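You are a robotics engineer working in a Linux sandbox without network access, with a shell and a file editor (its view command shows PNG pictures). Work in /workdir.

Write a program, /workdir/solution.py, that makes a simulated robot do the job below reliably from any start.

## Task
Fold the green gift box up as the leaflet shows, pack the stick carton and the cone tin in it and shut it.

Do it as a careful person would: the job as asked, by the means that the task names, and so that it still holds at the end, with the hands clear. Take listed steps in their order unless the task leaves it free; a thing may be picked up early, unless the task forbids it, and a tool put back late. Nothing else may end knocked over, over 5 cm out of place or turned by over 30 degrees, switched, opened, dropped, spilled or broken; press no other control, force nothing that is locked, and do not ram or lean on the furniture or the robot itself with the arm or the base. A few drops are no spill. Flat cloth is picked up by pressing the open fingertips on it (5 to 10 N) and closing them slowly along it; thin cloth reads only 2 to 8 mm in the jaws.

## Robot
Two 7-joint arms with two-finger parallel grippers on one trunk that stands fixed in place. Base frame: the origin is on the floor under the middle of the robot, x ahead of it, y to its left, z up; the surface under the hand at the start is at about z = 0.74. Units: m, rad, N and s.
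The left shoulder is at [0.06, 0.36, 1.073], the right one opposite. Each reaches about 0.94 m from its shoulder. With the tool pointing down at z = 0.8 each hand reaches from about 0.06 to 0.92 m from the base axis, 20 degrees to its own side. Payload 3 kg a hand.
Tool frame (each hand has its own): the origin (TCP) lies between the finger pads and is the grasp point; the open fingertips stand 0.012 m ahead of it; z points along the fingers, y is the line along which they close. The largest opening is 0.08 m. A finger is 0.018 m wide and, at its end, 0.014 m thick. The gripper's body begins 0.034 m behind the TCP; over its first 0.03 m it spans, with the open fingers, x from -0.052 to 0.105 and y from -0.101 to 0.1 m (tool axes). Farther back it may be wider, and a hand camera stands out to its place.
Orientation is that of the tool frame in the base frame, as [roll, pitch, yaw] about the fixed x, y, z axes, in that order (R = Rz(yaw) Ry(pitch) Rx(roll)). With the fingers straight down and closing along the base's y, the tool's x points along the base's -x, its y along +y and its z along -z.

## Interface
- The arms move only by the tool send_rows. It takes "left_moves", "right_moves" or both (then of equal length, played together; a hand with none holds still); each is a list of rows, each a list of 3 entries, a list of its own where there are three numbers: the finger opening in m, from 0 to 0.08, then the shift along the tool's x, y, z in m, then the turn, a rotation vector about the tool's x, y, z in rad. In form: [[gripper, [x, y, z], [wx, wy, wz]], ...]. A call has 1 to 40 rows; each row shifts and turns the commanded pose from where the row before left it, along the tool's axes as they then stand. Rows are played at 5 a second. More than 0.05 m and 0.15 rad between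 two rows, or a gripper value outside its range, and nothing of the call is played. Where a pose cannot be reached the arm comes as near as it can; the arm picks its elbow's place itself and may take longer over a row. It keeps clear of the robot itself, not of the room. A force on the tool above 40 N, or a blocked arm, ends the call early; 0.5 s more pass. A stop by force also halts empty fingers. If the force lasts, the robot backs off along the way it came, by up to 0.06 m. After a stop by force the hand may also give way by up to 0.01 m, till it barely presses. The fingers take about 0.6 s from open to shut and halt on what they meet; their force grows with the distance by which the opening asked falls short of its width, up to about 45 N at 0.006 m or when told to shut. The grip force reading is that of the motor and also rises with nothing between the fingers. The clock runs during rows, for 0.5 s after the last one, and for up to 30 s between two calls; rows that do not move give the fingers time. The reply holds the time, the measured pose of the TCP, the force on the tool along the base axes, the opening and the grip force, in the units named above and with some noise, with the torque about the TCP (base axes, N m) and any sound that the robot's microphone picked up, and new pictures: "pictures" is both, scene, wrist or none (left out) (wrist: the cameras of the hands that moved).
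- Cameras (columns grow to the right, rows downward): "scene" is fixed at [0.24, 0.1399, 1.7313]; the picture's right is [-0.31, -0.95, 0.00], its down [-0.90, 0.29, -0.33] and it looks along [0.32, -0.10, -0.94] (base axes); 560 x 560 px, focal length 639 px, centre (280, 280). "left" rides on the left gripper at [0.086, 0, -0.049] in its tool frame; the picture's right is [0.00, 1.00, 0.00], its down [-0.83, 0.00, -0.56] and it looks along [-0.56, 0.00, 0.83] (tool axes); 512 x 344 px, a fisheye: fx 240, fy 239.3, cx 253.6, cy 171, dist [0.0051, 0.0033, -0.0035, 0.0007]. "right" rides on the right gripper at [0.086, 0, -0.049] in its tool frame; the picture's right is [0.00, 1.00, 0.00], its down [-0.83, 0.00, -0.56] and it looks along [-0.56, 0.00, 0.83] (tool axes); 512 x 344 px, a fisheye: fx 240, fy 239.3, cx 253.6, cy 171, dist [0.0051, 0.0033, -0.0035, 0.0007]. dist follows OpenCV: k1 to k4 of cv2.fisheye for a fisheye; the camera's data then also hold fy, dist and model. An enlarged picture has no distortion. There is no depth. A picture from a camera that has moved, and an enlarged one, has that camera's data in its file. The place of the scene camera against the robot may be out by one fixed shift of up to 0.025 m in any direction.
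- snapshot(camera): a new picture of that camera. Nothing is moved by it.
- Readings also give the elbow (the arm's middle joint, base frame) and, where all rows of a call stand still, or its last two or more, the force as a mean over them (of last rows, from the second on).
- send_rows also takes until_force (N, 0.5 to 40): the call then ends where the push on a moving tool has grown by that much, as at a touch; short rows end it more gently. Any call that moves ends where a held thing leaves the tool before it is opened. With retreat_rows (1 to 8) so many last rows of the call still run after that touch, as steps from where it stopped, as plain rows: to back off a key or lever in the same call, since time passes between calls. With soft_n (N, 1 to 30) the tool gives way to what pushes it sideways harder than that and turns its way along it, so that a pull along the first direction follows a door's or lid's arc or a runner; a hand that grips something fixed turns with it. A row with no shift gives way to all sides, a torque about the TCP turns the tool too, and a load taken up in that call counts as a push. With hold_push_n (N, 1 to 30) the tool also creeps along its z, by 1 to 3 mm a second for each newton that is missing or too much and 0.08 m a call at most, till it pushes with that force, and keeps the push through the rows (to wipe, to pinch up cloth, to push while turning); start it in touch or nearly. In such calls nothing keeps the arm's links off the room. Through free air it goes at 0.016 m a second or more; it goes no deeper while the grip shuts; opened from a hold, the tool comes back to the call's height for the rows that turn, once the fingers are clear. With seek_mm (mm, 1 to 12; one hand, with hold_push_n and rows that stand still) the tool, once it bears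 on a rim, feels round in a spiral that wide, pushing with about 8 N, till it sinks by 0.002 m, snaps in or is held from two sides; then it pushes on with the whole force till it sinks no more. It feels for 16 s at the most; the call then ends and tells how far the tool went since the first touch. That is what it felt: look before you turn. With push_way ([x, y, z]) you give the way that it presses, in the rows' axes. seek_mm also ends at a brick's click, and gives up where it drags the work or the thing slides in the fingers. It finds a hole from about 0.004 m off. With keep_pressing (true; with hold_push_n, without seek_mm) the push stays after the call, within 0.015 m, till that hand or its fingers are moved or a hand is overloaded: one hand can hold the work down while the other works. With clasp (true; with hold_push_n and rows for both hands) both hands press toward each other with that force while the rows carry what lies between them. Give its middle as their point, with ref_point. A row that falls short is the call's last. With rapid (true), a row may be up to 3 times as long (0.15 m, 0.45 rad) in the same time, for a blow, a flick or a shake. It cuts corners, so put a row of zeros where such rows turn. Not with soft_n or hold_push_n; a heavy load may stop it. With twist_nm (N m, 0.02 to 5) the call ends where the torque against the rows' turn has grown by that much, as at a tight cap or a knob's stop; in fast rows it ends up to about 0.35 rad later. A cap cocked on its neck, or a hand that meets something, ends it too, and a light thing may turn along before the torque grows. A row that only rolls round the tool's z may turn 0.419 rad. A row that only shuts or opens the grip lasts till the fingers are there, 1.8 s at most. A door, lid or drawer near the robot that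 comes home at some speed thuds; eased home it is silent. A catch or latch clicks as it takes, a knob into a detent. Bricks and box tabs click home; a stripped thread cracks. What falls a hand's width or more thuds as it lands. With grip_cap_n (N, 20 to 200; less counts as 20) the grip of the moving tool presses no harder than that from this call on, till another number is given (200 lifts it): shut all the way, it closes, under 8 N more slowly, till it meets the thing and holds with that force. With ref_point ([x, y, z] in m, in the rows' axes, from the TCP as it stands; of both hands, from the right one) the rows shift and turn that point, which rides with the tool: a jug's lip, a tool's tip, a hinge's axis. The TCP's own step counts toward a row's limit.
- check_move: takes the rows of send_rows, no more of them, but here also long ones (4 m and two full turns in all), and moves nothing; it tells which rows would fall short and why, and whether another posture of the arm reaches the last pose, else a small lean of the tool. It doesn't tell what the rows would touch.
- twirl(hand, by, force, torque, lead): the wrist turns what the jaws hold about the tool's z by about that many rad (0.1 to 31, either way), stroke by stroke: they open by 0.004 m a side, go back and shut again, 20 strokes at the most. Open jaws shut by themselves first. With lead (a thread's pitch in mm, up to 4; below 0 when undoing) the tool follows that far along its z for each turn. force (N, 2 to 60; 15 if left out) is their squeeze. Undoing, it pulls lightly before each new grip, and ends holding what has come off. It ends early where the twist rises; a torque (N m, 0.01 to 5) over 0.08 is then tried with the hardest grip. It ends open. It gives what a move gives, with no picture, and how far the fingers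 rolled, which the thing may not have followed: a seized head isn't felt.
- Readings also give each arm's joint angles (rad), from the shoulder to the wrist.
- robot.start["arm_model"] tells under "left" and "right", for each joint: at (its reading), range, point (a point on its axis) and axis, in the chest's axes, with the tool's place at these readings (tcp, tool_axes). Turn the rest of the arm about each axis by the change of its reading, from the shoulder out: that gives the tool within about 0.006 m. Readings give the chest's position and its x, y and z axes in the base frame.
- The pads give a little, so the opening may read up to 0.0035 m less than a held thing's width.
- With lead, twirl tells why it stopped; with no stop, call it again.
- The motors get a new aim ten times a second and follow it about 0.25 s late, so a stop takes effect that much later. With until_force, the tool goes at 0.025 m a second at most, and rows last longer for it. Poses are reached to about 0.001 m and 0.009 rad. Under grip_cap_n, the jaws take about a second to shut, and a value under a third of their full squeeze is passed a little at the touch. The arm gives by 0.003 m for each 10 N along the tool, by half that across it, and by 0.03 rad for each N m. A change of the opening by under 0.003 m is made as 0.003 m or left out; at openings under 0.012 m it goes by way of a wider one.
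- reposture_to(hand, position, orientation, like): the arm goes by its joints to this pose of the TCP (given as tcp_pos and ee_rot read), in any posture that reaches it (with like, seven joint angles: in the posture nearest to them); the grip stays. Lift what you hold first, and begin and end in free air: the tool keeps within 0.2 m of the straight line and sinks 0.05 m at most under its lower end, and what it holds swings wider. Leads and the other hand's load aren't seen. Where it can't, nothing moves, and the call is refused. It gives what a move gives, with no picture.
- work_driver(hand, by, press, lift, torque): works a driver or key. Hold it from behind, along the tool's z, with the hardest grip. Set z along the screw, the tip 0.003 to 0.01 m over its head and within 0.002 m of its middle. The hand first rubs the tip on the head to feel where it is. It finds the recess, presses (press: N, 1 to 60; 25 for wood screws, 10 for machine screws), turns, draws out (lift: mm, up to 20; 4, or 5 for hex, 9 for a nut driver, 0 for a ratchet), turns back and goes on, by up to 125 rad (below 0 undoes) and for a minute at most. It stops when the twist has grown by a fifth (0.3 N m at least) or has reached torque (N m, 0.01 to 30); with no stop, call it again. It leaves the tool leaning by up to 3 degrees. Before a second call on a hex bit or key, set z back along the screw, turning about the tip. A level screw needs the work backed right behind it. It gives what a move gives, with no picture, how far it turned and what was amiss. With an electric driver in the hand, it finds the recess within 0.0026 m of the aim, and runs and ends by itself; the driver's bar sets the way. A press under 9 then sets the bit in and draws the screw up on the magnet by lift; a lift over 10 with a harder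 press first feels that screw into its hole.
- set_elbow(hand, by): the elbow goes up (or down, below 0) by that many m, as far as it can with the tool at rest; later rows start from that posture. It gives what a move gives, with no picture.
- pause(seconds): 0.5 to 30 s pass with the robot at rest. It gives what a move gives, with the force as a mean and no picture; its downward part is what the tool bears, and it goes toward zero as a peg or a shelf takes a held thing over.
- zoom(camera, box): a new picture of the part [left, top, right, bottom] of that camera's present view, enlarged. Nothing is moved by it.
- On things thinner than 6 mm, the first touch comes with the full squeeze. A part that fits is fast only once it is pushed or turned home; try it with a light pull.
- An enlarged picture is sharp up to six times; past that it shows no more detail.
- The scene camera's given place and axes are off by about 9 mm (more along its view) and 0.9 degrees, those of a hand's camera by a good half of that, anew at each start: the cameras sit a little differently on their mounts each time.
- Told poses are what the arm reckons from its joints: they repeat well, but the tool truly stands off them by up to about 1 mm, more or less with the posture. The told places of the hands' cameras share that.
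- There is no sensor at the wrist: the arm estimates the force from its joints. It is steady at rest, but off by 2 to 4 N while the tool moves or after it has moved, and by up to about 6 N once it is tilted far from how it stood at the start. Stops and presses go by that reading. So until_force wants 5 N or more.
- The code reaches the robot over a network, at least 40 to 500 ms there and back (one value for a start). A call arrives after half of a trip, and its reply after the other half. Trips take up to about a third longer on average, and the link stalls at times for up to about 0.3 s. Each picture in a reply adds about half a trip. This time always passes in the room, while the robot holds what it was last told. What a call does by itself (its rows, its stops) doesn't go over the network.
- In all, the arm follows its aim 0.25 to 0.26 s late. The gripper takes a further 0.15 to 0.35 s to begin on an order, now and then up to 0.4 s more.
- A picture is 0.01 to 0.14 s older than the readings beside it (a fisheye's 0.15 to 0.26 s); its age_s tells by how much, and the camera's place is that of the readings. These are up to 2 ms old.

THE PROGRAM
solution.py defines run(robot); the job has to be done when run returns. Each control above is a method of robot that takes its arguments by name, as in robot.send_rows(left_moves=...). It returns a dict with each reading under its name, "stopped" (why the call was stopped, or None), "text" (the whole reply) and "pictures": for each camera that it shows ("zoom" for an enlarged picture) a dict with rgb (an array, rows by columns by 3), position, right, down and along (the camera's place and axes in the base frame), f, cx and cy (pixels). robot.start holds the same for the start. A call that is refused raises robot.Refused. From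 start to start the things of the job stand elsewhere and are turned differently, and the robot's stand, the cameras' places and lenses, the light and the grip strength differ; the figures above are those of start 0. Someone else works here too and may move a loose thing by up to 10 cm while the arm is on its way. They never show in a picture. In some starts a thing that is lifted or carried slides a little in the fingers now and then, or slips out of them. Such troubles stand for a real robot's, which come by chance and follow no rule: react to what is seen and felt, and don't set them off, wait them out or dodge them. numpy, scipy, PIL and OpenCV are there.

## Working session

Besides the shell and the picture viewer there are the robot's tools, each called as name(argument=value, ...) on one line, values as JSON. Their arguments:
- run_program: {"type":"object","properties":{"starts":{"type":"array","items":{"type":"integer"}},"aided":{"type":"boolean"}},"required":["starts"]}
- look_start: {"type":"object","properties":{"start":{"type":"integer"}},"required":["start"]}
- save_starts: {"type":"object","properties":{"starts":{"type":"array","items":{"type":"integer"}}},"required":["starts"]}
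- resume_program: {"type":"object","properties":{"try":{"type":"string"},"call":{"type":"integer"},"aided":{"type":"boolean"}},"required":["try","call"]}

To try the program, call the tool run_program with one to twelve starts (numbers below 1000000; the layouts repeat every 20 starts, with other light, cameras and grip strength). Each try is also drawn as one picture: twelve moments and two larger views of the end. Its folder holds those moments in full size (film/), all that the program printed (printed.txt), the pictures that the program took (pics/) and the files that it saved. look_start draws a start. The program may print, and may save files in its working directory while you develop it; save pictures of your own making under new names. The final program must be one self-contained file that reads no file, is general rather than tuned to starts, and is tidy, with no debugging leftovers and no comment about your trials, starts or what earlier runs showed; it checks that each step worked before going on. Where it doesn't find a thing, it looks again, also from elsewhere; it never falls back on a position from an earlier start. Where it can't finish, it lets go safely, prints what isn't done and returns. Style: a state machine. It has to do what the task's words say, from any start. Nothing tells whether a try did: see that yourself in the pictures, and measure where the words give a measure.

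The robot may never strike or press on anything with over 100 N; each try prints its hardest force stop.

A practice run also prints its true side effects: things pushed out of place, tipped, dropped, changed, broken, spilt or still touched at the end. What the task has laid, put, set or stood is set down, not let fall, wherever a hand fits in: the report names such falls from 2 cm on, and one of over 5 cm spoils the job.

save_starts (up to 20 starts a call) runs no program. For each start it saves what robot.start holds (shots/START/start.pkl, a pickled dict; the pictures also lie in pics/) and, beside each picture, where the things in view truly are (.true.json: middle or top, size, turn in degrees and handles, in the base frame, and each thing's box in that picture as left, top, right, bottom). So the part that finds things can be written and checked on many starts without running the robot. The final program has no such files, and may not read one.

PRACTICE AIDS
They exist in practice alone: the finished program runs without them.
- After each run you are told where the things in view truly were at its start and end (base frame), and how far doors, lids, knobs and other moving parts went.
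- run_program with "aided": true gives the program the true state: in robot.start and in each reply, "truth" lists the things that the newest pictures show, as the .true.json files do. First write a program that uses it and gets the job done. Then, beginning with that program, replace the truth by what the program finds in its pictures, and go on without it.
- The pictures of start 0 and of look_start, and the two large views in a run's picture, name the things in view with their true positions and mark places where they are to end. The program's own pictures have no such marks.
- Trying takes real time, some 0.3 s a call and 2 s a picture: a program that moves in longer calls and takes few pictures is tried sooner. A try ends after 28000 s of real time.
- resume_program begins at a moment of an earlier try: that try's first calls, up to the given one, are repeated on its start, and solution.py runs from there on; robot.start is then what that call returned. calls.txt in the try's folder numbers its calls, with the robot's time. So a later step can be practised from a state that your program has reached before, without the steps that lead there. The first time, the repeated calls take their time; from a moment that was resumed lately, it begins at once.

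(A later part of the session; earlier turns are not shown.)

```bash
cd /workdir && sed -n '/^#50 /,/^#101 /p' runs/093_start0/moves.txt | cut -c1-250; sed -n 62,68p runs/093_start0/calls.txt | cut -c1-200; ls runs/093_start0/film
```

```text
#50 88s reach_front:1335 l [231. -31.  92.] e[-0.4  0.2  0.8] F[ 0.  2. -3.] w25.6 j[ 0.2  0.2  0.8  2.6 -0.5  0.4  1.5] r [399. -27.  83.] e[0.1 0.  0.1] F[-1.  1. -2.] w69.6 j[ 0.   0.5  0.7  2.2 -0.   0.9 -2.5]
#53 92s pin:1020 l [231. -31.  92.] e[-0.2  0.1  0.8] F[ 0.  2. -2.] w25.6 j[ 0.2  0.2  0.8  2.6 -0.5  0.4  1.5] r [392. -27.   7.] e[ 5.5  2.3 10.7] F[ 4. -0. 25.] w69.6 j[ 0.1  0.7  0.6  2.2 -0.1  0.8 -2.4]
#54 93s reach_front:1342 l [235. -30.  62.] e[-0.9 -0.1  0.7] F[0. 1. 0.] w25.6 j[ 0.4  0.3  0.7  2.6 -0.6  0.3  1.6] r [392. -27.   7.] e[ 5.5  2.3 10.7] F[ 4. -0. 27.] w69.6 j[ 0.1  0.7  0.6  2.2 -0.1  0.8 -2.4]
#56 94s reach_front:1345 l [246. -30.  26.] e[-0.6 -0.2  0.1] F[-1.  0. -1.] w25.6 j[ 0.5  0.5  0.5  2.5 -0.8  0.3  1.7] r [392. -27.   7.] e[ 5.4  2.3 10.7] F[ 4.  0. 26.] w69.6 j[ 0.1  0.7  0.6  2.2 -0.1  0.8 -2.4]
#57 96s touch_table:1012 l [247. -30.   9.] e[-0.7  0.1  0.2] F[ 1. -1. -0.] w25.6 j[ 0.5  0.5  0.4  2.5 -0.9  0.3  1.8] r [392. -27.   7.] e[ 5.4  2.3 10.7] F[ 4. -0. 26.] w69.6 j[ 0.1  0.7  0.6  2.2 -0.1  0.8 -2.4]
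#58 97s feel_front_edge:1322 l [248. -30.  12.] e[-0.6  0.7  0.7] F[ 2.  1. -1.] w25.6 j[ 0.5  0.5  0.4  2.5 -0.9  0.3  1.8] r [392. -27.   7.] e[ 5.4  2.3 10.7] F[ 4. -0. 26.] w69.6 j[ 0.1  0.7  0.6  2.2 -0.1  0.8 -2.4]
#59 99s feel_front_edge:1324 l [255. -30.  12.] e[-2.3  0.6 -0.3] F[-4.  2.  0.] w25.4 j[ 0.5  0.5  0.4  2.5 -0.8  0.3  1.7] r [392. -27.   7.] e[ 5.3  2.3 10.7] F[ 5. -0. 26.] w69.6 j[ 0.1  0.7  0.6  2.2 -0.1  0.8 -2.4]
#60 104s front:1381 l [249. -30.  25.] e[0.1 1.  0.4] F[-1. -0.  0.] w25.6 j[ 0.6  0.4  0.4  2.5 -0.9  0.3  1.8] r [392. -27.   7.] e[ 5.5  2.4 10.7] F[ 5. -0. 25.] w69.6 j[ 0.1  0.7  0.6  2.2 -0.1  0.8 -2.4]
#61 105s front:1383 l [238. -31.  31.] e[-0.6  0.4  0.5] F[-1.  0.  1.] w25.6 j[ 0.6  0.4  0.4  2.5 -0.9  0.3  1.9] r [392. -27.   7.] e[ 5.5  2.4 10.7] F[ 5. -0. 25.] w69.6 j[ 0.1  0.7  0.6  2.2 -0.1  0.8 -2.4]
#62 106s unpin:1026 l [238. -31.  31.] e[-0.1  0.5  0.3] F[-1.  0.  1.] w25.6 j[ 0.6  0.4  0.4  2.5 -0.9  0.3  1.8] r [397. -27.  33.] e[-0.3  0.3 -0.4] F[ 1.  1. -0.] w69.6 j[ 0.1  0.6  0.6  2.2 -0.1  0.8 -2.4]
#63 109s pin:1020 l [238. -31.  31.] e[-0.3  0.5  0.3] F[-1.  0.  2.] w25.6 j[ 0.6  0.4  0.4  2.5 -0.9  0.3  1.8] r [412. -28.  10.] e[3.4 1.8 7.7] F[ 2. -3. 18.] w69.6 j[ 0.1  0.7  0.6  2.1 -0.1  0.8 -2.4]
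#65 119s front:1393 l [353. -28.  26.] e[ 1.   0.6 -0.5] F[ 1. -1.  0.] w25.6 j[ 1.9  0.7 -0.9  2.5 -0.5 -0.1  1.8] r [412. -28.  10.] e[3.6 2.5 7.9] F[-0.  2. 20.] w69.6 j[ 0.1  0.7  0.6  2.1 -0.1  0.8 -2.4]
#67 142s front:1396 l [257. -30. 140.] e[ 0.9  0.6 -0.2] F[ 0. -0.  1.] w25.6 j[ 2.   0.  -0.9  2.6 -0.3  0.4  1.4] r [412. -28.  10.] e[3.6 2.4 7.9] F[-1.  1. 20.] w69.6 j[ 0.1  0.7  0.6  2.1 -0.1  0.8 -2.4]
#70 145s unpin:1026 l [257. -30. 140.] e[ 1.2  0.4 -0.4] F[-0. -1.  0.] w25.6 j[ 2.   0.  -0.9  2.6 -0.3  0.4  1.4] r [415. -26. 131.] e[ 0.3 -0.6 -1.3] F[-0.  0. -2.] w69.6 j[-0.   0.4  0.7  2.2  0.   1.  -2.5]
#74 149s let_go:993 l [248. -30. 260.] e[ 1.3  1.6 -0.4] F[0. 0. 1.] w39.6 j[ 1.9 -0.4 -0.7  2.6 -0.5  0.9  1.6] r [415. -26. 131.] e[ 0.3 -0.3 -1.1] F[1. 0. 0.] w69.6 j[-0.   0.4  0.7  2.2  0.   1.  -2.5]
#75 151s let_go:993 l [248. -30. 260.] e[ 1.4  1.3 -0.7] F[2. 0. 1.] w39.6 j[ 1.9 -0.4 -0.7  2.6 -0.5  0.9  1.6] r [442. -26. 260.] e[ 1.  -0.7 -0.5] F[-0.  2.  1.] w69.6 j[-0.1  0.2  0.8  2.   0.1  1.3 -2.5]
#76 155s overlook:975 l [367. 227. 222.] e[ 0.5  1.5 -1.3] F[-0.  1. -2.] w79.6 j[ 1.4 -1.1 -1.2  2.9 -1.   1.  -0.1] r [ 384. -278.  222.] e[ 0.2 -0.3 -0.4] F[-0.  0.  2.] w79.6 j[-0.4 -0.6  0.6  2.9  0.7  0.9 -1.5]
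#79 161s recover:1003 l [367. 227. 222.] e[0.2 0.2 0.1] F[-1.  1. -1.] w79.6 j[ 0.2 -0.5  0.2  2.9  0.5  0.7 -1.1] r [ 384. -278.  222.] e[ 0.4 -0.1  0.1] F[ 1. -0.  1.] w79.6 j[ 0.  -0.5  0.2  2.9  0.4  0.8 -1.3]
#82 163s overlook:975 l [371. 226. 222.] e[0.3 0.3 0.5] F[-0.  2. -1.] w79.6 j[ 0.1 -0.5  0.2  2.9  0.5  0.7 -1.1] r [ 385. -279.  222.] e[-0.4  0.5 -0. ] F[ 1. -1.  1.] w79.6 j[ 0.  -0.5  0.2  2.9  0.4  0.8 -1.3]
#85 168s reach_front:1334 l [239. -30. 142.] e[ 0.3  0.5 -0.6] F[-3. -1.  1.] w25.6 j[-0.2  0.1  1.4  2.6 -0.1  0.5  1.3] r [ 436. -165.  162.] e[0.3 0.1 0.3] F[-1.  1. -1.] w69.6 j[ 0.1 -0.1  0.4  2.7  0.   0.6 -1.3]
#86 171s reach_front:1335 l [239. -30.  92.] e[ 0.  -0.  -0.1] F[0. 0. 0.] w25.6 j[ 0.1  0.3  0.9  2.6 -0.6  0.4  1.6] r [407. -26.  83.] e[ 0.4  0.5 -0. ] F[-0.  0.  0.] w69.6 j[ 0.2  0.5  0.5  2.2  0.   0.9 -2.5]
#89 176s pin:1020 l [239. -30.  92.] e[-0.1  0.1 -0.1] F[ 1.  0. -0.] w25.6 j[ 0.1  0.3  0.9  2.6 -0.6  0.4  1.6] r [402. -28.   7.] e[ 5.7  2.1 10.7] F[ 2.  1. 24.] w69.6 j[ 0.2  0.6  0.5  2.2 -0.   0.8 -2.5]
#90 176s reach_front:1342 l [244. -28.  62.] e[ 0.1  0.1 -0.6] F[ 0. -1. -1.] w25.6 j[ 0.2  0.4  0.7  2.6 -0.8  0.4  1.7] r [402. -28.   7.] e[ 5.7  2.1 10.7] F[ 1.  2. 25.] w69.6 j[ 0.2  0.6  0.5  2.2 -0.   0.8 -2.5]
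#92 178s reach_front:1345 l [253. -30.  26.] e[-0.1  0.2 -0.2] F[0. 0. 0.] w25.6 j[ 0.4  0.5  0.6  2.5 -0.9  0.3  1.8] r [402. -28.   7.] e[ 5.6  2.1 10.7] F[ 4.  0. 24.] w69.6 j[ 0.2  0.6  0.5  2.2 -0.   0.8 -2.5]
#93 180s touch_table:1012 l [254. -30.   9.] e[-0.3  0.5  0.1] F[ 0.  3. -0.] w25.6 j[ 0.4  0.6  0.5  2.5 -1.   0.3  1.9] r [402. -28.   7.] e[ 5.6  2.1 10.7] F[ 4.  1. 24.] w69.6 j[ 0.2  0.6  0.5  2.2 -0.   0.8 -2.5]
#94 181s front:1383 l [245. -30.  31.] e[ 0.2  0.7 -0.3] F[ 2. -0. -2.] w25.6 j[ 0.4  0.5  0.5  2.5 -1.   0.3  1.9] r [402. -28.   7.] e[ 5.5  2.1 10.7] F[ 5.  1. 22.] w69.6 j[ 0.2  0.6  0.5  2.2 -0.   0.8 -2.5]
#95 182s unpin:1026 l [245. -30.  31.] e[ 0.5  0.7 -0.5] F[ 1. -1. -3.] w25.6 j[ 0.4  0.5  0.5  2.5 -1.   0.3  1.9] r [404. -25.  33.] e[-0.6 -0.4 -0.1] F[-0.  0.  0.] w69.6 j[ 0.2  0.6  0.5  2.2 -0.   0.8 -2.5]
#96 185s pin:1020 l [245. -30.  31.] e[ 0.4  0.6 -0.4] F[ 1. -1. -3.] w25.6 j[ 0.4  0.5  0.5  2.5 -1.   0.3  1.9] r [419. -26.  10.] e[3.4 1.7 7.8] F[ 4.  4. 16.] w69.6 j[ 0.2  0.7  0.5  2.1 -0.1  0.8 -2.5]
#97 192s front:1393 l [359. -26.  26.] e[-3.7 -1.9  7.8] F[-9.  4. 18.] w25.4 j[ 1.9  0.7 -0.9  2.5 -0.5 -0.1  1.8] r [419. -26.  10.] e[3.5 1.6 7.8] F[ 5.  3. 15.] w69.6 j[ 0.2  0.7  0.5  2.1 -0.1  0.8 -2.5]
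#99 215s front:1396 l [264. -30. 140.] e[-0.6 -0.2 -0.1] F[ 1. -0.  1.] w25.6 j[ 1.9  0.  -0.8  2.6 -0.3  0.4  1.4] r [419. -26.  10.] e[3.6 1.3 7.8] F[ 2.  0. 18.] w69.6 j[ 0.2  0.7  0.5  2.1 -0.1  0.8 -2.5]
#102 219s unpin:1026 l [264. -30. 140.] e[-0.2 -0.4 -0.3] F[-0. -0.  1.] w25.6 j[ 1.9  0.  -0.8  2.6 -0.3  0.4  1.4] r [422. -24. 131.] e[-0.2 -0.3  0.1] F[-1.  0. -1.] w69.6 j[ 0.1  0.4  0.6  2.2  0.1  1.  -2.5]
#103 222s back:1411 l [377. 177. 165.] e[0.2 0.  0.3] F[1. 0. 0.] w72.0 j[ 1.6 -0.5 -1.2  2.8 -0.8  0.7 -0.5] r [594. -38. 182.] e[-0.1 -0.9  0.7] F[-1.  0. -2.] w69.6 j[ 0.1  0.4  0.4  1.9 -0.2  0.8 -2.5]
#105 226s back:1413 l [377. 177.  85.] e[-0.1 -0.4  0.3] F[ 1. -2.  1.] w72.0 j[ 0.6  0.1 -0.   2.8 -0.   0.3 -1. ] r [680. -35. 122.] e[-0.1  0.2  0.8] F[ 0.  2. -1.] w69.6 j[ 0.2  0.7  0.4  1.6 -0.3  0.9 -2.5]
#108 227s back:1418 l [381. 176.  60.] e[ 0.4 -0.5  0.4] F[ 1.  1. -0.] w72.0 j[ 0.5  0.2 -0.   2.8  0.   0.2 -1. ] r [680. -35. 122.] e[-0.1 -0.3  1.2] F[ 1.  1. -2.] w69.6 j[ 0.2  0.7  0.4  1.6 -0.3  0.9 -2.5]
#109 230s pin:1020 l [378. 177.   7.] e[ 2.9 -1.   8. ] F[ 1.  3. 18.] w72.0 j[ 0.5  0.3 -0.   2.8  0.   0.  -1. ] r [680. -35. 122.] e[-0.2 -0.6  1. ] F[ 0.  1. -2.] w69.6 j[ 0.2  0.7  0.4  1.6 -0.3  0.9 -2.5]
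#112 232s back:1435 l [378. 177.   7.] e[ 2.9 -1.   7.9] F[ 0.  4. 22.] w72.0 j[ 0.5  0.3 -0.   2.8  0.   0.  -1. ] r [681. -39.  52.] e[ 0.4 -0.3  2.1] F[-1. -0. -0.] w69.6 j[ 0.2  0.9  0.3  1.6 -0.3  0.8 -2.5]
#114 244s back:1436 l [378. 177.   7.] e[ 2.1 -1.5  7.7] F[-1.  2. 21.] w71.6 j[ 0.5  0.3  0.   2.8  0.   0.  -1. ] r [416. -46.  27.] e[ 4.9 -0.2  8.2] F[ 4. -1. 20.] w69.4 j[ 0.1  0.7  0.5  2.1  0.   1.  -2.6]
#116 262s back:1442 l [378. 177.   7.] e[ 2.1 -1.5  7.7] F[-2.  2. 21.] w71.8 j[ 0.5  0.3  0.   2.8  0.   0.  -1. ] r [572. -42.  66.] e[ 0.5 -0.4  0.8] F[-0.  0. -0.] w69.6 j[ 0.1  0.8  0.4  1.6 -0.1  1.3 -2.6]
#117 263s unpin:1026 l [381. 176. 108.] e[-0.8  0.6  0.5] F[-0.  1.  1.] w72.0 j[ 0.5 -0.  -0.   2.8 -0.   0.3 -1. ] r [572. -42.  66.] e[ 0.5 -0.4  0.8] F[-1. -0. -1.] w69.6 j[ 0.1  0.8  0.4  1.6 -0.1  1.3 -2.6]
#118 267s back:1445 l [371. 225. 222.] e[0.2 0.3 0.4] F[ 1.  1. -2.] w80.0 j[ 0.5 -0.5 -0.1  2.9  0.2  0.7 -0.9] r [ 506. -287.  162.] e[0.  0.1 1.1] F[-1.  2.  0.] w79.6 j[-0.2  0.   0.3  2.5  0.4  0.7 -1.8]
#119 268s overlook:975 l [371. 225. 222.] e[0.3 0.3 0.3] F[ 0.  1. -2.] w80.0 j[ 0.5 -0.5 -0.1  2.9  0.2  0.7 -0.9] r [ 384. -279.  222.] e[-0.1  0.4  0.6] F[-1. -1. -0.] w79.6 j[-0.1 -0.5  0.3  2.9  0.5  0.8 -1.4]
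#125 274s hold_front:1036 l [324.  38.  40.] e[-0.1 -0.4  0.1] F[-1. -0.  0.] w40.0 j[ 1.3  0.4 -0.2  2.5  1.8  0.2 -2.3] r [ 384. -279.  222.] e[-0.2 -0.1  0.4] F[-2.  0.  0.] w79.6 j[ 0.  -0.5  0.2  2.9  0.4  0.8 -1.3]
#126 276s pinch:1029 l [324.  38.  40.] e[0.2 0.  0.1] F[-1. -0.  0.] w2.6 j[ 1.3  0.4 -0.2  2.5  1.8  0.2 -2.3] r [ 384. -279.  222.] e[-0.1 -0.1  0.3] F[-1.  0.  0.] w79.6 j[ 0.  -0.5  0.2  2.9  0.4  0.8 -1.3]
#127 280s hold_front:1040 l [422. 124.  41.] e[-0.   0.5 -0.4] F[0. 0. 1.] w2.6 j[ 1.   0.4 -0.4  2.5  1.5  0.4 -2.4] r [ 470. -192.  222.] e[-0.1  0.4 -0. ] F[-1.  1. -1.] w79.6 j[ 0.  -0.2  0.3  2.6  0.4  0.7 -1.1]
#128 281s hold_front:1044 l [422. 124.  36.] e[-0.1  0.3  3.9] F[-2.  1. 15.] w2.6 j[ 1.   0.4 -0.4  2.5  1.5  0.4 -2.4] r [ 470. -192.  222.] e[-0.4  0.1  0.1] F[-1.  1. -1.] w79.6 j[ 0.  -0.2  0.3  2.6  0.4  0.7 -1.1]
#130 283s ears:1466 l [422. 124.  36.] e[-0.1  0.4  3.9] F[-1.  1. 14.] w2.6 j[ 1.   0.4 -0.4  2.5  1.6  0.4 -2.4] r [ 598. -201.  141.] e[-0.4  0.8 -0. ] F[-3. -1.  0.] w79.6 j[-0.   0.4  0.2  2.1  0.4  0.7 -1.7]
#131 285s ears:1468 l [422. 124.  36.] e[0.  0.4 3.9] F[-1.  1. 13.] w2.6 j[ 1.   0.4 -0.4  2.5  1.6  0.4 -2.4] r [524. -97.  45.] e[ 0.2 -0.2  0.1] F[-0.  0.  1.] w79.6 j[-0.   0.6  0.4  2.2  0.7  0.5 -2.1]
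#133 295s ears:1471 l [422. 124.  36.] e[0.2 0.5 3.8] F[-1.  3. 11.] w2.6 j[ 1.   0.4 -0.4  2.5  1.6  0.4 -2.4] r [ 496. -131.  137.] e[-0.3 -0.4 -0.4] F[-2.  1. -2.] w79.6 j[-0.1  0.2  0.5  2.4  0.9  0.6 -1.7]
#134 298s ears:1468 l [422. 124.  36.] e[0.2 0.5 3.7] F[-1.  0. 11.] w2.6 j[ 1.   0.4 -0.4  2.5  1.6  0.4 -2.4] r [389. -63.  43.] e[-0.6 -0.2 -0. ] F[-3.  0. -2.] w0.0 j[ 0.2  0.4  0.5  2.6  0.6 -0.1 -0.2]
#136 308s ears:1471 l [422. 124.  36.] e[0.3 0.6 3.9] F[-1.  1. 10.] w2.6 j[ 1.   0.4 -0.4  2.5  1.6  0.4 -2.4] r [ 433. -120.  135.] e[ 0.7 -0.3 -0.7] F[-1. -0. -1.] w0.0 j[-0.5  0.1  1.1  2.7  0.8  0.2 -0.4]
#137 310s overlook:975 l [422. 124.  36.] e[0.3 0.5 3.8] F[-2.  0.  9.] w2.6 j[ 1.   0.4 -0.4  2.5  1.6  0.4 -2.4] r [ 476. -192.  222.] e[-0.1  0.4 -0.5] F[-2. -0. -2.] w79.6 j[-0.6 -0.2  0.9  2.6  0.6  0.8 -1.3]
#139 315s release_front:1048 l [418. 234. 151.] e[-0.9  0.2  0.1] F[ 0. -1. -2.] w39.6 j[ 0.9 -0.2 -0.7  2.8  0.6  0.4 -1.8] r [ 476. -192.  222.] e[ 0.3 -0.3 -0.1] F[-2. -1. -1.] w79.6 j[ 0.3 -0.2  0.   2.6  0.3  0.7 -1.1]
#140 317s overlook:975 l [467. 313. 222.] e[-0.3  0.4 -0.1] F[ 0. -0. -2.] w79.6 j[ 0.5 -0.3 -0.5  2.7  0.1  0.7 -1.2] r [ 476. -192.  222.] e[ 0.2  0.1 -0.1] F[-2. -1. -1.] w79.6 j[ 0.3 -0.2  0.   2.6  0.3  0.7 -1.1]
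#146 325s hold_front:1036 l [467. 313. 222.] e[ 0.3 -0.1  0.2] F[-1.  0.  0.] w79.6 j[ 0.  -0.2  0.   2.7  0.3  0.7 -1.3] r [425.  -4.  40.] e[-0.  -0.1 -0.2] F[-0. -1.  1.] w39.6 j[ 0.5  0.5  0.4  2.4  1.   0.1 -1.8]
#147 327s pinch:1029 l [467. 313. 222.] e[0.2 0.  0.1] F[-1.  0.  0.] w79.6 j[ 0.  -0.2  0.   2.7  0.3  0.7 -1.3] r [425.  -4.  40.] e[ 0.1 -0.   0. ] F[-2. -1. -0.] w2.4 j[ 0.5  0.5  0.4  2.4  1.   0.1 -1.8]
#148 328s hold_front:1044 l [467. 313. 222.] e[-0.   0.1  0.2] F[-1.  1.  0.] w79.6 j[ 0.  -0.2  0.   2.7  0.3  0.7 -1.3] r [425.  -4.  36.] e[0.1 0.4 3.9] F[-4.  0. 12.] w2.4 j[ 0.5  0.5  0.4  2.4  1.   0.1 -1.8]
#150 330s ears:1466 l [581. 329. 141.] e[ 0.   0.1 -0.9] F[ 0.  0. -1.] w79.6 j[ 0.   0.3 -0.   2.2  0.5  0.8 -1.9] r [425.  -4.  36.] e[0.1 0.6 3.8] F[-3.  1.  8.] w2.4 j[ 0.5  0.5  0.4  2.4  1.   0.1 -1.8]
#151 332s ears:1468 l [516. 222.  45.] e[0.2 0.1 0.4] F[-2. -0.  1.] w79.6 j[ 0.   0.4  0.2  2.3  0.9  0.7 -2.4] r [425.  -4.  36.] e[-0.   0.8  3.7] F[0. 2. 8.] w2.4 j[ 0.5  0.5  0.4  2.4  1.   0.1 -1.8]
#153 342s ears:1471 l [487. 255. 137.] e[-0.9  0.1 -0.3] F[ 0.  0. -1.] w79.6 j[-0.   0.1  0.1  2.5  0.9  0.8 -1.8] r [425.  -4.  36.] e[0.1 0.7 3.5] F[-2.  1. 11.] w2.4 j[ 0.5  0.5  0.4  2.4  1.   0.1 -1.8]
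#154 345s ears:1468 l [380. 181.  43.] e[-0.6 -0.4 -0.5] F[-2.  2. -0.] w0.0 j[ 0.2  0.3  0.5  2.6  1.7  0.  -1.4] r [425.  -4.  36.] e[0.1 0.5 3.4] F[-2. -0. 11.] w2.4 j[ 0.5  0.5  0.4  2.4  1.   0.1 -1.8]
#156 356s ears:1471 l [421. 240. 135.] e[-0.2 -0.4  0. ] F[ 0. -0.  0.] w0.0 j[ 0.1 -0.1  0.3  2.8  1.   0.4 -0.8] r [425.  -4.  36.] e[-0.3  0.6  3.4] F[-2. -0. 12.] w2.4 j[ 0.5  0.5  0.4  2.4  1.   0.1 -1.8]
#157 358s overlook:975 l [461. 314. 222.] e[ 0.5  0.1 -0.1] F[-1.  0. -0.] w80.0 j[-0.1 -0.3  0.1  2.7  0.4  0.7 -1.3] r [425.  -4.  36.] e[-0.3  0.5  3.3] F[0. 2. 8.] w2.4 j[ 0.5  0.5  0.4  2.4  1.   0.1 -1.8]
#158 361s release_front:1048 l [461. 314. 222.] e[ 0.6 -0.3 -0.5] F[-1. -0. -1.] w80.0 j[-0.1 -0.3  0.1  2.7  0.4  0.7 -1.3] r [ 423. -114.  151.] e[-0.3  0.8 -0.2] F[-1.  1. -1.] w39.6 j[ 0.4 -0.   0.2  2.7  0.8  0.4 -1.8]
#159 362s overlook:975 l [461. 314. 222.] e[ 0.6 -0.4 -0.5] F[-1.  0. -1.] w80.0 j[-0.1 -0.3  0.1  2.7  0.4  0.7 -1.3] r [ 477. -191.  222.] e[ 0.1 -0.7 -0.3] F[-1.  1. -1.] w79.6 j[ 0.2 -0.1  0.1  2.6  0.3  0.7 -1.1]
#164 368s hold_tuck:1055 l [461. 314. 222.] e[ 0.6 -0.4 -0.5] F[-1. -0. -1.] w80.0 j[-0.1 -0.3  0.1  2.7  0.4  0.7 -1.3] r [599.  14. 207.] e[ 0.1  0.1 -0.8] F[-2. -0.  0.] w79.6 j[ 0.4  0.6  0.2  1.6  0.2  1.2 -1.1]
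#165 371s pinch:1029 l [461. 314. 222.] e[ 0.6 -0.4 -0.5] F[-1. -0. -1.] w80.0 j[-0.1 -0.3  0.1  2.7  0.4  0.7 -1.3] r [599.  14. 207.] e[ 0.1 -0.1 -0.9] F[-2. -0. -0.] w2.4 j[ 0.4  0.6  0.2  1.6  0.2  1.2 -1.1]
#166 373s hold_tuck:1058 l [461. 314. 222.] e[ 0.4 -0.4 -0.4] F[-0.  1. -1.] w80.0 j[-0.1 -0.3  0.1  2.7  0.4  0.7 -1.3] r [537.  12. 213.] e[-0.   0.6  2.6] F[-0.  1.  7.] w2.4 j[ 0.4  0.3  0.2  2.1  0.1  0.7 -1. ]
#168 376s raise_side:1486 l [463. 332. 108.] e[-0.1 -0.2 -0.1] F[0. 1. 0.] w0.0 j[-0.   0.1  0.   2.7  0.8  0.5 -2.2] r [537.  12. 213.] e[0.3 0.3 2.5] F[-0.  0.  7.] w2.4 j[ 0.4  0.3  0.2  2.1  0.1  0.7 -1. ]
#170 390s raise_side:1487 l [461. 216.  96.] e[-0.3  0.1  0.3] F[-0.  0.  1.] w63.6 j[ 0.2  0.1  0.1  2.6  0.7  0.3 -0.3] r [537.  12. 213.] e[0.8 0.6 2.4] F[-1. -2.  5.] w2.6 j[ 0.4  0.3  0.2  2.1  0.1  0.7 -1. ]
#171 395s fold_side:1496 l [463. 163.  36.] e[-0.2 -0.5  0.1] F[ 1. -2.  2.] w63.8 j[ 0.5  0.4 -0.1  2.5  0.1  0.2  0.4] r [537.  12. 213.] e[0.7 0.6 2.4] F[-1. -2.  5.] w2.6 j[ 0.4  0.3  0.2  2.1  0.1  0.7 -1. ]
#172 398s lock_side:1514 l [463. 162.  36.] e[-0.1  1.   1.8] F[-3.  1.  6.] w8.8 j[ 0.5  0.4 -0.1  2.5  0.1  0.2  0.4] r [537.  12. 213.] e[0.7 0.4 2.3] F[ 0. -2.  4.] w2.6 j[ 0.4  0.3  0.2  2.1  0.1  0.7 -1. ]
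< truncated lines 72-132 >
...  0.4  0.7 -1.2] r [ 503. -190.  222.] e[ 1.2 -1.1 -1.3] F[-2.  0. -1.] w80.0 j[ 0.5 -0.1 -0.2  2.5  0.3  0.7 -1.1]
#261 570s straighten:1611 l [449. 311. 222.] e[-0.2 -0.   0.5] F[2. 1. 0.] w80.0 j[-0.  -0.3  0.1  2.7  0.4  0.7 -1.2] r [472.  25.  44.] e[0.5 0.1 0.8] F[-1.  0.  1.] w0.0 j[ 0.9  0.5 -0.2  2.3 -0.2 -0.1  0.9]
#262 575s straighten:1613 l [449. 311. 222.] e[-0.2 -0.1  0.4] F[1. 1. 1.] w80.0 j[-0.  -0.3  0.1  2.7  0.4  0.7 -1.2] r [ 468. -140.  162.] e[ 0.9 -0.6 -0.2] F[-1.  2. -1.] w0.0 j[ 0.6  0.  -0.1  2.5  0.   0.6  0.4]
#263 577s overlook:975 l [449. 311. 222.] e[-0.2 -0.1  0.4] F[ 2. -0.  1.] w80.0 j[-0.  -0.3  0.1  2.7  0.4  0.7 -1.2] r [ 503. -190.  222.] e[ 1.6 -1.3 -0.9] F[-2.  0. -2.] w79.8 j[ 0.5 -0.1 -0.2  2.5  0.3  0.7 -1.1]
#264 580s inspect:1583 l [465.   8. 252.] e[ 0.2 -0.7 -0.5] F[-0.  1.  0.] w80.0 j[ 0.2  0.2  0.6  2.1 -0.2  1.1 -0.6] r [ 503. -190.  222.] e[ 1.5 -1.  -1. ] F[-1. -1. -1.] w79.8 j[ 0.5 -0.1 -0.2  2.5  0.3  0.7 -1.1]
#266 582s inspect:1588 l [436. 208. 252.] e[-0.8 -1.2  0.1] F[ 0. -0. -1.] w80.0 j[ 0.  -0.3  0.3  2.6  0.2  0.8 -1.2] r [ 503. -190.  222.] e[ 1.6 -1.  -1.1] F[-0.  0. -1.] w79.8 j[ 0.5 -0.1 -0.2  2.5  0.3  0.7 -1.1]
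#267 584s overlook:975 l [455. 313. 222.] e[-0.1 -0.1  0.7] F[-1. -0.  0.] w80.0 j[-0.1 -0.3  0.1  2.7  0.4  0.7 -1.2] r [ 503. -190.  222.] e[ 1.4 -0.8 -0.9] F[-2.  0.  0.] w79.8 j[ 0.5 -0.1 -0.2  2.5  0.3  0.7 -1.1]
#268 587s inspect:1583 l [455. 313. 222.] e[-0.1 -0.3  0.8] F[-0.  0.  1.] w80.0 j[-0.1 -0.3  0.1  2.7  0.4  0.7 -1.2] r [456. 111. 252.] e[ 0.8 -0.7 -0.6] F[-2. -0. -2.] w79.8 j[ 0.8  0.3  0.1  1.8 -0.2  1.1 -0.7]
#270 590s inspect:1588 l [455. 313. 222.] e[ 0.  -0.4  0.6] F[-0.  1.  1.] w80.0 j[-0.1 -0.3  0.1  2.7  0.4  0.7 -1.2] r [471. -90. 252.] e[ 1.3 -0.9 -0.9] F[-1.  1. -1.] w79.8 j[ 0.5 -0.1  0.   2.4  0.   0.8 -1.1]
#271 591s overlook:975 l [455. 313. 222.] e[-0.1 -0.4  0.6] F[0. 0. 1.] w80.0 j[-0.1 -0.3  0.1  2.7  0.4  0.7 -1.2] r [ 511. -189.  222.] e[ 1.5 -0.6 -1.3] F[-1.  1. -1.] w79.8 j[ 0.4 -0.  -0.1  2.4  0.3  0.7 -1.2]
#272 595s straighten:1611 l [455. 312. 222.] e[0. 0. 0.] F[-1. -1.  0.] w80.0 j[-0.1 -0.3  0.1  2.7  0.4  0.7 -1.2] r [478.  25.  45.] e[0. 0. 0.] F[ 0. -2.  0.] w0.4 j[ 0.9  0.6 -0.2  2.3 -0.2 -0.   0.9]
#276 599s let_go:993 l [455. 312. 222.] e[0.1 0.  0. ] F[-0. -0. -0.] w80.0 j[-0.1 -0.3  0.1  2.7  0.4  0.7 -1.2] r [461.  15. 260.] e[ 0.3 -0.6  0. ] F[-2.  0. -1.] w0.0 j[ 0.9 -0.  -0.1  2.4 -0.2  0.4  0.8]
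#277 602s overlook:975 l [464. 314. 222.] e[-0.6  0.1  0.8] F[-1.  0. -1.] w80.0 j[-0.1 -0.3  0.1  2.7  0.4  0.7 -1.3] r [ 511. -189.  222.] e[ 1.1 -1.  -0.4] F[0. 1. 0.] w80.0 j[ 0.8 -0.1 -0.5  2.5  0.3  0.7 -1.1]
#279 604s recover:1003 l [464. 314. 222.] e[-0.1 -0.2  0.7] F[-2. -0. -0.] w80.0 j[-0.1 -0.3  0.1  2.7  0.4  0.7 -1.3] r [ 511. -189.  222.] e[-0.4  0.1 -0.2] F[-1. -0. -0.] w80.0 j[ 0.5 -0.1 -0.2  2.5  0.3  0.7 -1.1]
#282 605s overlook:975 l [460. 312. 222.] e[-0.5  0.1  0.4] F[-1.  0.  0.] w80.0 j[-0.1 -0.3  0.1  2.7  0.4  0.7 -1.3] r [ 509. -191.  222.] e[ 0.1  0.1 -0.3] F[-2. -0. -1.] w80.0 j[ 0.5 -0.1 -0.2  2.5  0.3  0.7 -1.1]
#283 608s inspect:1583 l [469.   7. 252.] e[-0.5 -0.6  0.2] F[-0.  0.  2.] w80.0 j[ 0.2  0.2  0.6  2.1 -0.2  1.1 -0.6] r [ 509. -191.  222.] e[-0.1  0.2 -0. ] F[-2. -1. -1.] w80.0 j[ 0.5 -0.1 -0.2  2.5  0.3  0.7 -1.1]
#285 610s inspect:1588 l [437. 206. 252.] e[-0.8 -0.4  0.5] F[-0.  0. -1.] w80.0 j[ 0.1 -0.3  0.3  2.6  0.1  0.8 -1.2] r [ 509. -191.  222.] e[ 0.2  0.4 -0.2] F[-1. -0.  0.] w80.0 j[ 0.5 -0.1 -0.2  2.5  0.3  0.7 -1.1]
#286 612s overlook:975 l [456. 311. 222.] e[ 0.2  0.4 -0. ] F[1. 1. 2.] w80.0 j[-0.1 -0.3  0.1  2.7  0.4  0.7 -1.3] r [ 509. -191.  222.] e[ 0.1 -0.  -0.2] F[-0. -1. -0.] w80.0 j[ 0.5 -0.1 -0.2  2.5  0.3  0.7 -1.1]
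#287 615s inspect:1583 l [456. 311. 222.] e[ 0.3 -0.3  0.3] F[1. 1. 2.] w80.0 j[-0.1 -0.3  0.1  2.7  0.4  0.7 -1.2] r [456. 109. 252.] e[ 0.2  0.2 -0.8] F[ 0. -0. -0.] w80.0 j[ 0.8  0.3  0.1  1.8 -0.2  1.1 -0.7]
#289 617s inspect:1588 l [456. 311. 222.] e[0.2 0.1 0.3] F[-0.  1.  1.] w80.0 j[-0.1 -0.3  0.1  2.7  0.4  0.7 -1.2] r [471. -90. 252.] e[-0.8  0.2  0. ] F[-1.  0.  0.] w80.0 j[ 0.6 -0.1  0.   2.4  0.   0.8 -1.1]
#290 618s overlook:975 l [456. 311. 222.] e[0.  0.1 0.5] F[ 0.  3. -0.] w80.0 j[-0.1 -0.3  0.1  2.7  0.4  0.7 -1.2] r [ 510. -189.  222.] e[-0.  -0.3 -0. ] F[-1.  0.  0.] w80.0 j[ 0.4 -0.1 -0.1  2.5  0.3  0.7 -1.1]
#291 621s hold_tuck:1055 l [548. 120. 216.] e[ 0.4 -0.8  0.8] F[2. 0. 1.] w80.0 j[ 0.1  0.1  0.3  2.3  0.1  0.7 -1.1] r [ 510. -189.  222.] e[-0.2 -0.2 -0. ] F[ 0.  0. -2.] w80.0 j[ 0.4 -0.1 -0.1  2.5  0.3  0.7 -1.1]
#292 623s pinch:1029 l [548. 120. 216.] e[-0.  -0.4  0.5] F[2. 1. 2.] w2.6 j[ 0.1  0.1  0.3  2.3  0.1  0.7 -1.1] r [ 510. -189.  222.] e[-0.1 -0.3 -0. ] F[ 0.  0. -2.] w80.0 j[ 0.4 -0.1 -0.1  2.5  0.3  0.7 -1.1]
#293 625s hold_tuck:1058 l [549. 120. 213.] e[ 0.6 -0.4  4.2] F[2. 2. 8.] w2.6 j[ 0.1  0.1  0.3  2.3  0.1  0.7 -1.1] r [ 510. -189.  222.] e[-0.3 -0.3  0.1] F[ 0.  0. -2.] w80.0 j[ 0.4 -0.1 -0.1  2.5  0.3  0.7 -1.1]
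#295 628s wing:1631 l [549. 120. 213.] e[ 0.6 -0.5  4.1] F[2. 0. 7.] w2.6 j[ 0.1  0.1  0.3  2.3  0.1  0.7 -1.1] r [602. -56. 139.] e[ 0.2 -0.2  0.7] F[ 0. -1. -0.] w0.0 j[ 0.3  0.6  0.   1.7  0.7  1.2 -1.3]
#296 633s wing:1633 l [549. 120. 213.] e[ 0.7 -0.3  4.1] F[ 2. -1.  8.] w2.6 j[ 0.1  0.1  0.3  2.3  0.1  0.7 -1.1] r [532.  -7. 133.] e[ 0.1 -0.3 -0.2] F[-4. -3.  0.] w0.0 j[ 0.4  0.4  0.2  2.2  2.   0.6 -2.2]
#298 642s wing:1635 l [549. 120. 213.] e[ 0.4 -0.3  4.1] F[ 0. -1.  8.] w2.6 j[ 0.1  0.1  0.3  2.3  0.1  0.7 -1.1] r [ 582. -130.  212.] e[-0.5 -0.2 -0.5] F[-1.  0.  0.] w0.0 j[ 0.2  0.3 -0.   2.   0.8  1.2 -1.2]
#299 644s overlook:975 l [549. 120. 213.] e[ 0.4 -0.3  4.1] F[0. 0. 8.] w2.6 j[ 0.1  0.1  0.3  2.3  0.1  0.7 -1.1] r [ 512. -188.  222.] e[-0.   0.1  0.6] F[-1. -0. -2.] w80.0 j[ 0.3 -0.1 -0.   2.5  0.3  0.7 -1.2]
#300 647s release_tuck:1065 l [489. 265. 282.] e[-0.1 -0.3  0.3] F[ 0. -1.  1.] w80.0 j[-0.  -0.3  0.2  2.5  0.3  0.9 -1.2] r [ 512. -188.  222.] e[0.2 0.3 0.2] F[-0.  0. -0.] w80.0 j[ 0.3 -0.  -0.   2.5  0.3  0.7 -1.2]
#301 648s overlook:975 l [462. 314. 222.] e[-0.3 -0.1  0.2] F[-2. -2.  0.] w80.0 j[-0.  -0.3  0.1  2.7  0.4  0.7 -1.3] r [ 512. -188.  222.] e[0.1 0.2 0.3] F[ 0.  1. -0.] w80.0 j[ 0.3 -0.  -0.   2.5  0.3  0.7 -1.2]
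#304 652s hold_tuck:1055 l [462. 314. 222.] e[-0.3 -0.4  0.4] F[-2.  0.  1.] w80.0 j[-0.  -0.3  0.1  2.7  0.4  0.7 -1.3] r [562.  16. 216.] e[0.2 0.6 0.1] F[-1. -0. -1.] w80.0 j[ 0.5  0.3  0.1  1.9  0.1  0.8 -1.1]
#305 655s pinch:1029 l [462. 314. 222.] e[-0.2 -0.3  0.4] F[-2.  0.  1.] w80.0 j[-0.  -0.3  0.1  2.7  0.4  0.7 -1.3] r [562.  16. 216.] e[ 0.2 -0.4 -0.3] F[-1. -1. -1.] w2.4 j[ 0.5  0.3  0.1  2.   0.1  0.8 -1.1]
#306 657s hold_tuck:1058 l [462. 314. 222.] e[-0.3 -0.3  0.4] F[-2.  0.  1.] w80.0 j[-0.  -0.3  0.1  2.7  0.4  0.7 -1.3] r [558.  16. 213.] e[ 1.5 -0.1  3.5] F[-1. -3.  7.] w2.4 j[ 0.5  0.3  0.1  2.   0.1  0.8 -1.1]
#308 660s wing:1631 l [572. 199. 139.] e[ 0.  -0.2  0.3] F[-0.  1.  0.] w0.0 j[-0.1  0.4  0.2  2.1  0.6  1.  -1.4] r [558.  16. 213.] e[ 1.1 -0.1  3.5] F[-2. -2.  9.] w2.6 j[ 0.5  0.3  0.1  2.   0.1  0.8 -1.1]
#309 664s wing:1633 l [515. 134. 133.] e[-0.5 -0.1  0.6] F[-2.  4. -0.] w0.0 j[-0.1  0.2  0.4  2.5  2.2  0.6 -2.4] r [558.  16. 213.] e[ 1.4 -0.3  3.5] F[-1. -2.  7.] w2.4 j[ 0.5  0.3  0.1  2.   0.1  0.8 -1.1]
#311 673s wing:1635 l [536. 265. 212.] e[-0.5  0.3  0.3] F[ 0. -2. -2.] w0.0 j[-0.3  0.1  0.3  2.3  0.8  1.1 -1.3] r [558.  16. 213.] e[ 1.1 -0.2  3.5] F[-1. -3.  7.] w2.4 j[ 0.5  0.3  0.1  2.   0.1  0.8 -1.1]
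#312 675s overlook:975 l [454. 306. 222.] e[-0.1 -0.1  0.5] F[0. 0. 0.] w80.0 j[-0.2 -0.3  0.3  2.7  0.5  0.7 -1.3] r [558.  16. 213.] e[ 1.2 -0.1  3.5] F[-2. -2.  6.] w2.4 j[ 0.5  0.3  0.1  2.   0.1  0.8 -1.1]
#314 680s release_tuck:1065 l [454. 306. 222.] e[-0.  -0.6 -0.2] F[0. 1. 1.] w80.0 j[ 0.1 -0.3  0.   2.7  0.3  0.7 -1.2] r [ 529. -139.  282.] e[ 0.3 -0.1 -0.1] F[-1.  0. -2.] w79.6 j[ 0.3 -0.1  0.1  2.3  0.2  0.9 -1.2]
#315 681s overlook:975 l [454. 306. 222.] e[ 0.1 -0.2 -0.2] F[0. 1. 0.] w80.0 j[ 0.1 -0.3  0.   2.7  0.3  0.7 -1.2] r [ 519. -194.  222.] e[-0.2  0.3 -0.6] F[-2. -1. -1.] w79.6 j[ 0.3 -0.   0.   2.4  0.3  0.7 -1.2]
#318 687s tuck:1648 l [450. 161.  57.] e[ 0.2 -0.1 -0.1] F[1. 0. 1.] w50.0 j[-1.7 -0.5  2.3  2.7 -0.2 -0.3  1. ] r [ 554. -158.  281.] e[ 0.1  0.5 -0.4] F[-2.  0. -0.] w59.6 j[ 0.3 -0.   0.   2.2  0.4  0.9 -1.7]
#319 689s pinch:1029 l [450. 161.  57.] e[ 0.2 -0.2  0.1] F[1. 0. 1.] w9.2 j[-1.7 -0.5  2.3  2.7 -0.2 -0.3  1. ] r [ 554. -158.  281.] e[ 0.1  0.4 -0.5] F[-2.  0. -0.] w59.6 j[ 0.3 -0.   0.   2.2  0.4  0.9 -1.7]
#320 690s tuck:1651 l [450. 161.  55.] e[ 0.3 -0.6  2.1] F[-4.  2. 12.] w9.2 j[-1.7 -0.5  2.3  2.7 -0.2 -0.3  1. ] r [ 554. -158.  281.] e[ 0.   0.4 -0.5] F[-2. -0. -0.] w59.6 j[ 0.3 -0.   0.   2.2  0.4  0.9 -1.7]
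#321 698s tuck:1652 l [450. 161.  55.] e[ 0.1 -0.4  1.8] F[ 3.  0. 11.] w9.2 j[-1.7 -0.5  2.3  2.7 -0.1 -0.3  1. ] r [562.  -8. 206.] e[ 0.   0.8 -0.9] F[-1. -1.  1.] w59.6 j[0.4 0.3 0.1 2.1 1.3 0.9 0.9]
#322 700s pinch:1029 l [450. 161.  55.] e[-0.  -0.3  1.7] F[ 1.  1. 10.] w9.2 j[-1.7 -0.5  2.3  2.7 -0.1 -0.3  1. ] r [562.  -8. 206.] e[ 0.1  0.4 -0.5] F[-0.  0.  0.] w2.4 j[0.4 0.3 0.1 2.1 1.3 0.9 0.9]
#323 704s tuck:1656 l [450. 161.  55.] e[ 0.4 -0.4  1.6] F[ 0.  3. 10.] w9.2 j[-1.7 -0.5  2.3  2.7 -0.2 -0.3  1. ] r [529. -12. 178.] e[1.5 0.1 1.4] F[-3. -2.  4.] w2.6 j[ 0.4  0.3  0.1  2.4  2.4  1.1 -1.2]
#325 712s tuck:1659 l [450. 161.  55.] e[-0.1 -0.3  1.5] F[-2.  3.  6.] w9.2 j[-1.7 -0.5  2.3  2.7 -0.1 -0.3  1. ] r [516. -71. 224.] e[ 0.4  0.9 -0.3] F[-1. -0. -1.] w39.6 j[ 0.3  0.1  0.1  2.5  2.   0.8 -0.3]
#326 715s tuck:1661 l [412. 156. 158.] e[ 0.1 -0.5 -0.3] F[ 1. -0.  2.] w50.4 j[-0.6 -0.3  1.3  2.9  0.   0.   0.8] r [516. -71. 224.] e[ 0.3  0.8 -1. ] F[-2. -1. -1.] w39.6 j[ 0.3  0.1  0.1  2.5  2.   0.8 -0.3]
#327 719s overlook:975 l [454. 310. 222.] e[0.2 0.9 0.1] F[-1.  0. -2.] w80.0 j[ 0.3 -0.3 -0.3  2.7  0.2  0.7 -1.1] r [ 518. -191.  222.] e[ 0.8  1.2 -0.3] F[-2.  1. -1.] w79.6 j[ 0.3 -0.   0.   2.4  0.3  0.7 -1.2]
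#330 723s shut:1673 l [454. 310. 222.] e[-0.3  0.3  0.3] F[ 0.  1. -0.] w80.0 j[ 0.3 -0.3 -0.3  2.7  0.2  0.7 -1.1] r [567.  71. 225.] e[ 0.7  1.1 -0.9] F[-1. -1. -1.] w59.6 j[ 0.6  0.5  0.2  1.7 -0.1  1.  -0.9]
#332 735s shut:1676 l [454. 310. 222.] e[-0.4  0.3  0.4] F[1. 0. 0.] w80.0 j[ 0.3 -0.3 -0.3  2.7  0.2  0.7 -1.1] r [463.  56.  95.] e[0.  0.6 0.3] F[-2. -2.  2.] w36.6 j[ 1.4  0.5 -0.7  2.2 -1.3  0.1  0.5]
#333 739s shut:1679 l [454. 310. 222.] e[-0.4  0.3  0.4] F[0. 0. 0.] w80.0 j[ 0.3 -0.3 -0.3  2.7  0.2  0.7 -1.1] r [447.  54.  74.] e[0.2 0.4 0.4] F[-1.  1.  4.] w60.8 j[ 0.6  0.5  0.2  2.2 -0.2  0.5 -0.7]
#335 745s shut:1682 l [454. 310. 222.] e[-0.2  0.3  0.2] F[-0.  0. -0.] w80.0 j[ 0.3 -0.3 -0.3  2.7  0.2  0.7 -1.1] r [453.  55. 222.] e[-0.  -0.  -0.5] F[-1. -0. -3.] w61.0 j[ 0.5  0.2  0.3  2.1 -0.1  0.8 -0.8]
#336 747s overlook:975 l [454. 310. 222.] e[-0.2  0.4  0.2] F[ 0.  1. -0.] w80.0 j[ 0.3 -0.3 -0.3  2.7  0.2  0.7 -1.1] r [ 522. -190.  222.] e[ 0.8 -0.9 -0.8] F[-2.  1. -2.] w80.0 j[ 0.2 -0.   0.1  2.4  0.3  0.7 -1.2]
#342 749s overlook:975 l [443. 308. 222.] e[-0.4  0.  -0.1] F[-1. -1.  1.] w80.0 j[ 0.3 -0.3 -0.3  2.8  0.2  0.7 -1.1] r [ 520. -191.  222.] e[ 0.9 -0.2 -1.4] F[ 0.  1. -2.] w80.0 j[ 0.2 -0.   0.1  2.4  0.3  0.7 -1.2]
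#343 750s recover:1003 l [443. 308. 222.] e[-0.3  0.1  0.1] F[-0. -1.  1.] w80.0 j[ 0.3 -0.3 -0.3  2.8  0.2  0.7 -1.1] r [ 520. -191.  222.] e[ 0.8 -0.2 -1.3] F[-0.  1. -2.] w80.0 j[ 0.2 -0.   0.1  2.4  0.3  0.7 -1.2]
#346 752s overlook:975 l [442. 308. 222.] e[0.1 0.  0.1] F[-1. -1.  1.] w80.0 j[ 0.3 -0.3 -0.3  2.8  0.2  0.7 -1.1] r [ 520. -191.  222.] e[ 1.  -0.4 -1.3] F[-0.  1. -2.] w80.0 j[ 0.2 -0.   0.1  2.4  0.3  0.7 -1.2]
#347 755s shut:1673 l [442. 308. 222.] e[0.  0.1 0.1] F[-1.  1.  1.] w80.0 j[ 0.3 -0.3 -0.3  2.8  0.2  0.7 -1.1] r [560.  71. 225.] e[ 0.1  0.2 -0.6] F[-2.  2. -0.] w60.0 j[ 0.5  0.5  0.3  1.7 -0.1  1.  -0.9]
#349 766s shut:1676 l [442. 308. 222.] e[0.  0.1 0.1] F[-1.  1. -0.] w80.0 j[ 0.3 -0.3 -0.3  2.8  0.2  0.7 -1.1] r [456.  55.  95.] e[ 1.4  0.1 -1.3] F[-2. -0. -0.] w36.2 j[ 1.3  0.5 -0.5  2.2 -1.4  0.1  0.6]
#350 770s shut:1679 l [442. 308. 222.] e[-0.1  0.1  0.1] F[-0.  1. -0.] w80.0 j[ 0.3 -0.3 -0.3  2.8  0.2  0.7 -1.1] r [441.  53.  74.] e[ 1.8  0.3 -0.2] F[2. 1. 2.] w60.4 j[ 0.6  0.5  0.3  2.2 -0.2  0.5 -0.7]
#352 776s shut:1682 l [442. 308. 222.] e[ 0.   0.1 -0. ] F[ 1.  1. -0.] w80.0 j[ 0.3 -0.3 -0.3  2.8  0.2  0.7 -1.1] r [446.  54. 222.] e[ 0.4 -0.3 -1.8] F[-1.  1. -2.] w60.2 j[ 0.5  0.2  0.4  2.1 -0.1  0.8 -0.8]
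#353 778s overlook:975 l [442. 308. 222.] e[-0.2  0.2  0.1] F[1. 2. 1.] w80.0 j[ 0.3 -0.3 -0.3  2.8  0.2  0.7 -1.1] r [ 520. -191.  222.] e[ 0.8 -0.1 -1. ] F[-2.  0. -0.] w80.0 j[ 0.2 -0.   0.1  2.4  0.3  0.7 -1.2]
#359 781s overlook:975 l [442. 309. 222.] e[ 0.2 -0.1  0.1] F[1. 1. 1.] w80.0 j[ 0.3 -0.3 -0.3  2.8  0.2  0.7 -1.1] r [ 520. -190.  222.] e[ 0.8 -0.6 -1.2] F[-2.  0.  0.] w80.0 j[ 0.2 -0.   0.1  2.4  0.3  0.7 -1.2]
#360 782s recover:1003 l [442. 309. 222.] e[ 0.2 -0.1  0.1] F[1. 1. 1.] w80.0 j[ 0.3 -0.3 -0.3  2.8  0.2  0.7 -1.1] r [ 520. -190.  222.] e[ 0.8 -0.6 -1.2] F[-2.  1.  0.] w80.0 j[ 0.2 -0.   0.1  2.4  0.3  0.7 -1.2]
#363 784s overlook:975 l [442. 308. 222.] e[ 0.2 -0.   0.1] F[1. 1. 1.] w80.0 j[ 0.3 -0.3 -0.3  2.8  0.2  0.7 -1.1] r [ 520. -191.  222.] e[ 0.9 -0.5 -1.2] F[-3.  1.  0.] w80.0 j[ 0.2 -0.   0.1  2.4  0.3  0.7 -1.2]
#364 787s shut:1673 l [442. 308. 222.] e[-0.2 -0.   0.3] F[0. 1. 1.] w80.0 j[ 0.3 -0.3 -0.3  2.8  0.2  0.7 -1.1] r [560.  71. 225.] e[ 0.5  0.5 -0.9] F[-1. -0. -0.] w60.0 j[ 0.4  0.5  0.3  1.7 -0.2  1.  -0.9]
#366 798s shut:1676 l [442. 308. 222.] e[-0.2  0.1  0.2] F[0. 1. 0.] w80.0 j[ 0.3 -0.3 -0.3  2.8  0.2  0.7 -1.1] r [456.  55.  95.] e[ 1.9  0.1 -1.7] F[-0.  1. -0.] w36.6 j[ 1.2  0.5 -0.4  2.2 -1.5  0.2  0.6]
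#367 802s shut:1679 l [442. 308. 222.] e[-0.2 -0.   0.3] F[1. 1. 0.] w80.0 j[ 0.3 -0.3 -0.3  2.8  0.2  0.7 -1.1] r [441.  53.  74.] e[ 2.1  0.4 -0.6] F[-2. -0.  4.] w60.4 j[ 0.5  0.5  0.3  2.2 -0.3  0.5 -0.7]
#369 808s shut:1682 l [442. 308. 222.] e[-0.  -0.   0.1] F[1. 2. 0.] w80.0 j[ 0.3 -0.3 -0.3  2.8  0.2  0.7 -1.1] r [446.  54. 222.] e[ 1.6 -0.1 -2. ] F[ 1. -1. -2.] w60.6 j[ 0.4  0.2  0.4  2.1 -0.1  0.8 -0.8]
#370 810s overlook:975 l [442. 308. 222.] e[-0.2  0.2  0.2] F[1. 2. 0.] w80.0 j[ 0.3 -0.3 -0.3  2.8  0.2  0.7 -1.1] r [ 520. -191.  222.] e[ 1.7  0.2 -2. ] F[-1.  2. -2.] w79.6 j[ 0.1 -0.   0.2  2.4  0.3  0.7 -1.2]
62 106.4 s send_rows
63 109.4 s send_rows
64 112.4 s send_rows
65 118.6 s send_rows
66 139.2 s pause
67 142.0 s send_rows
68 142.1 s snapshot
00_0s.png
01_32s.png
02_72s.png
03_97s.png
04_155s.png
05_212s.png
06_310s.png
07_385s.png
08_521s.png
09_628s.png
10_779s.png
11_812s.png
```

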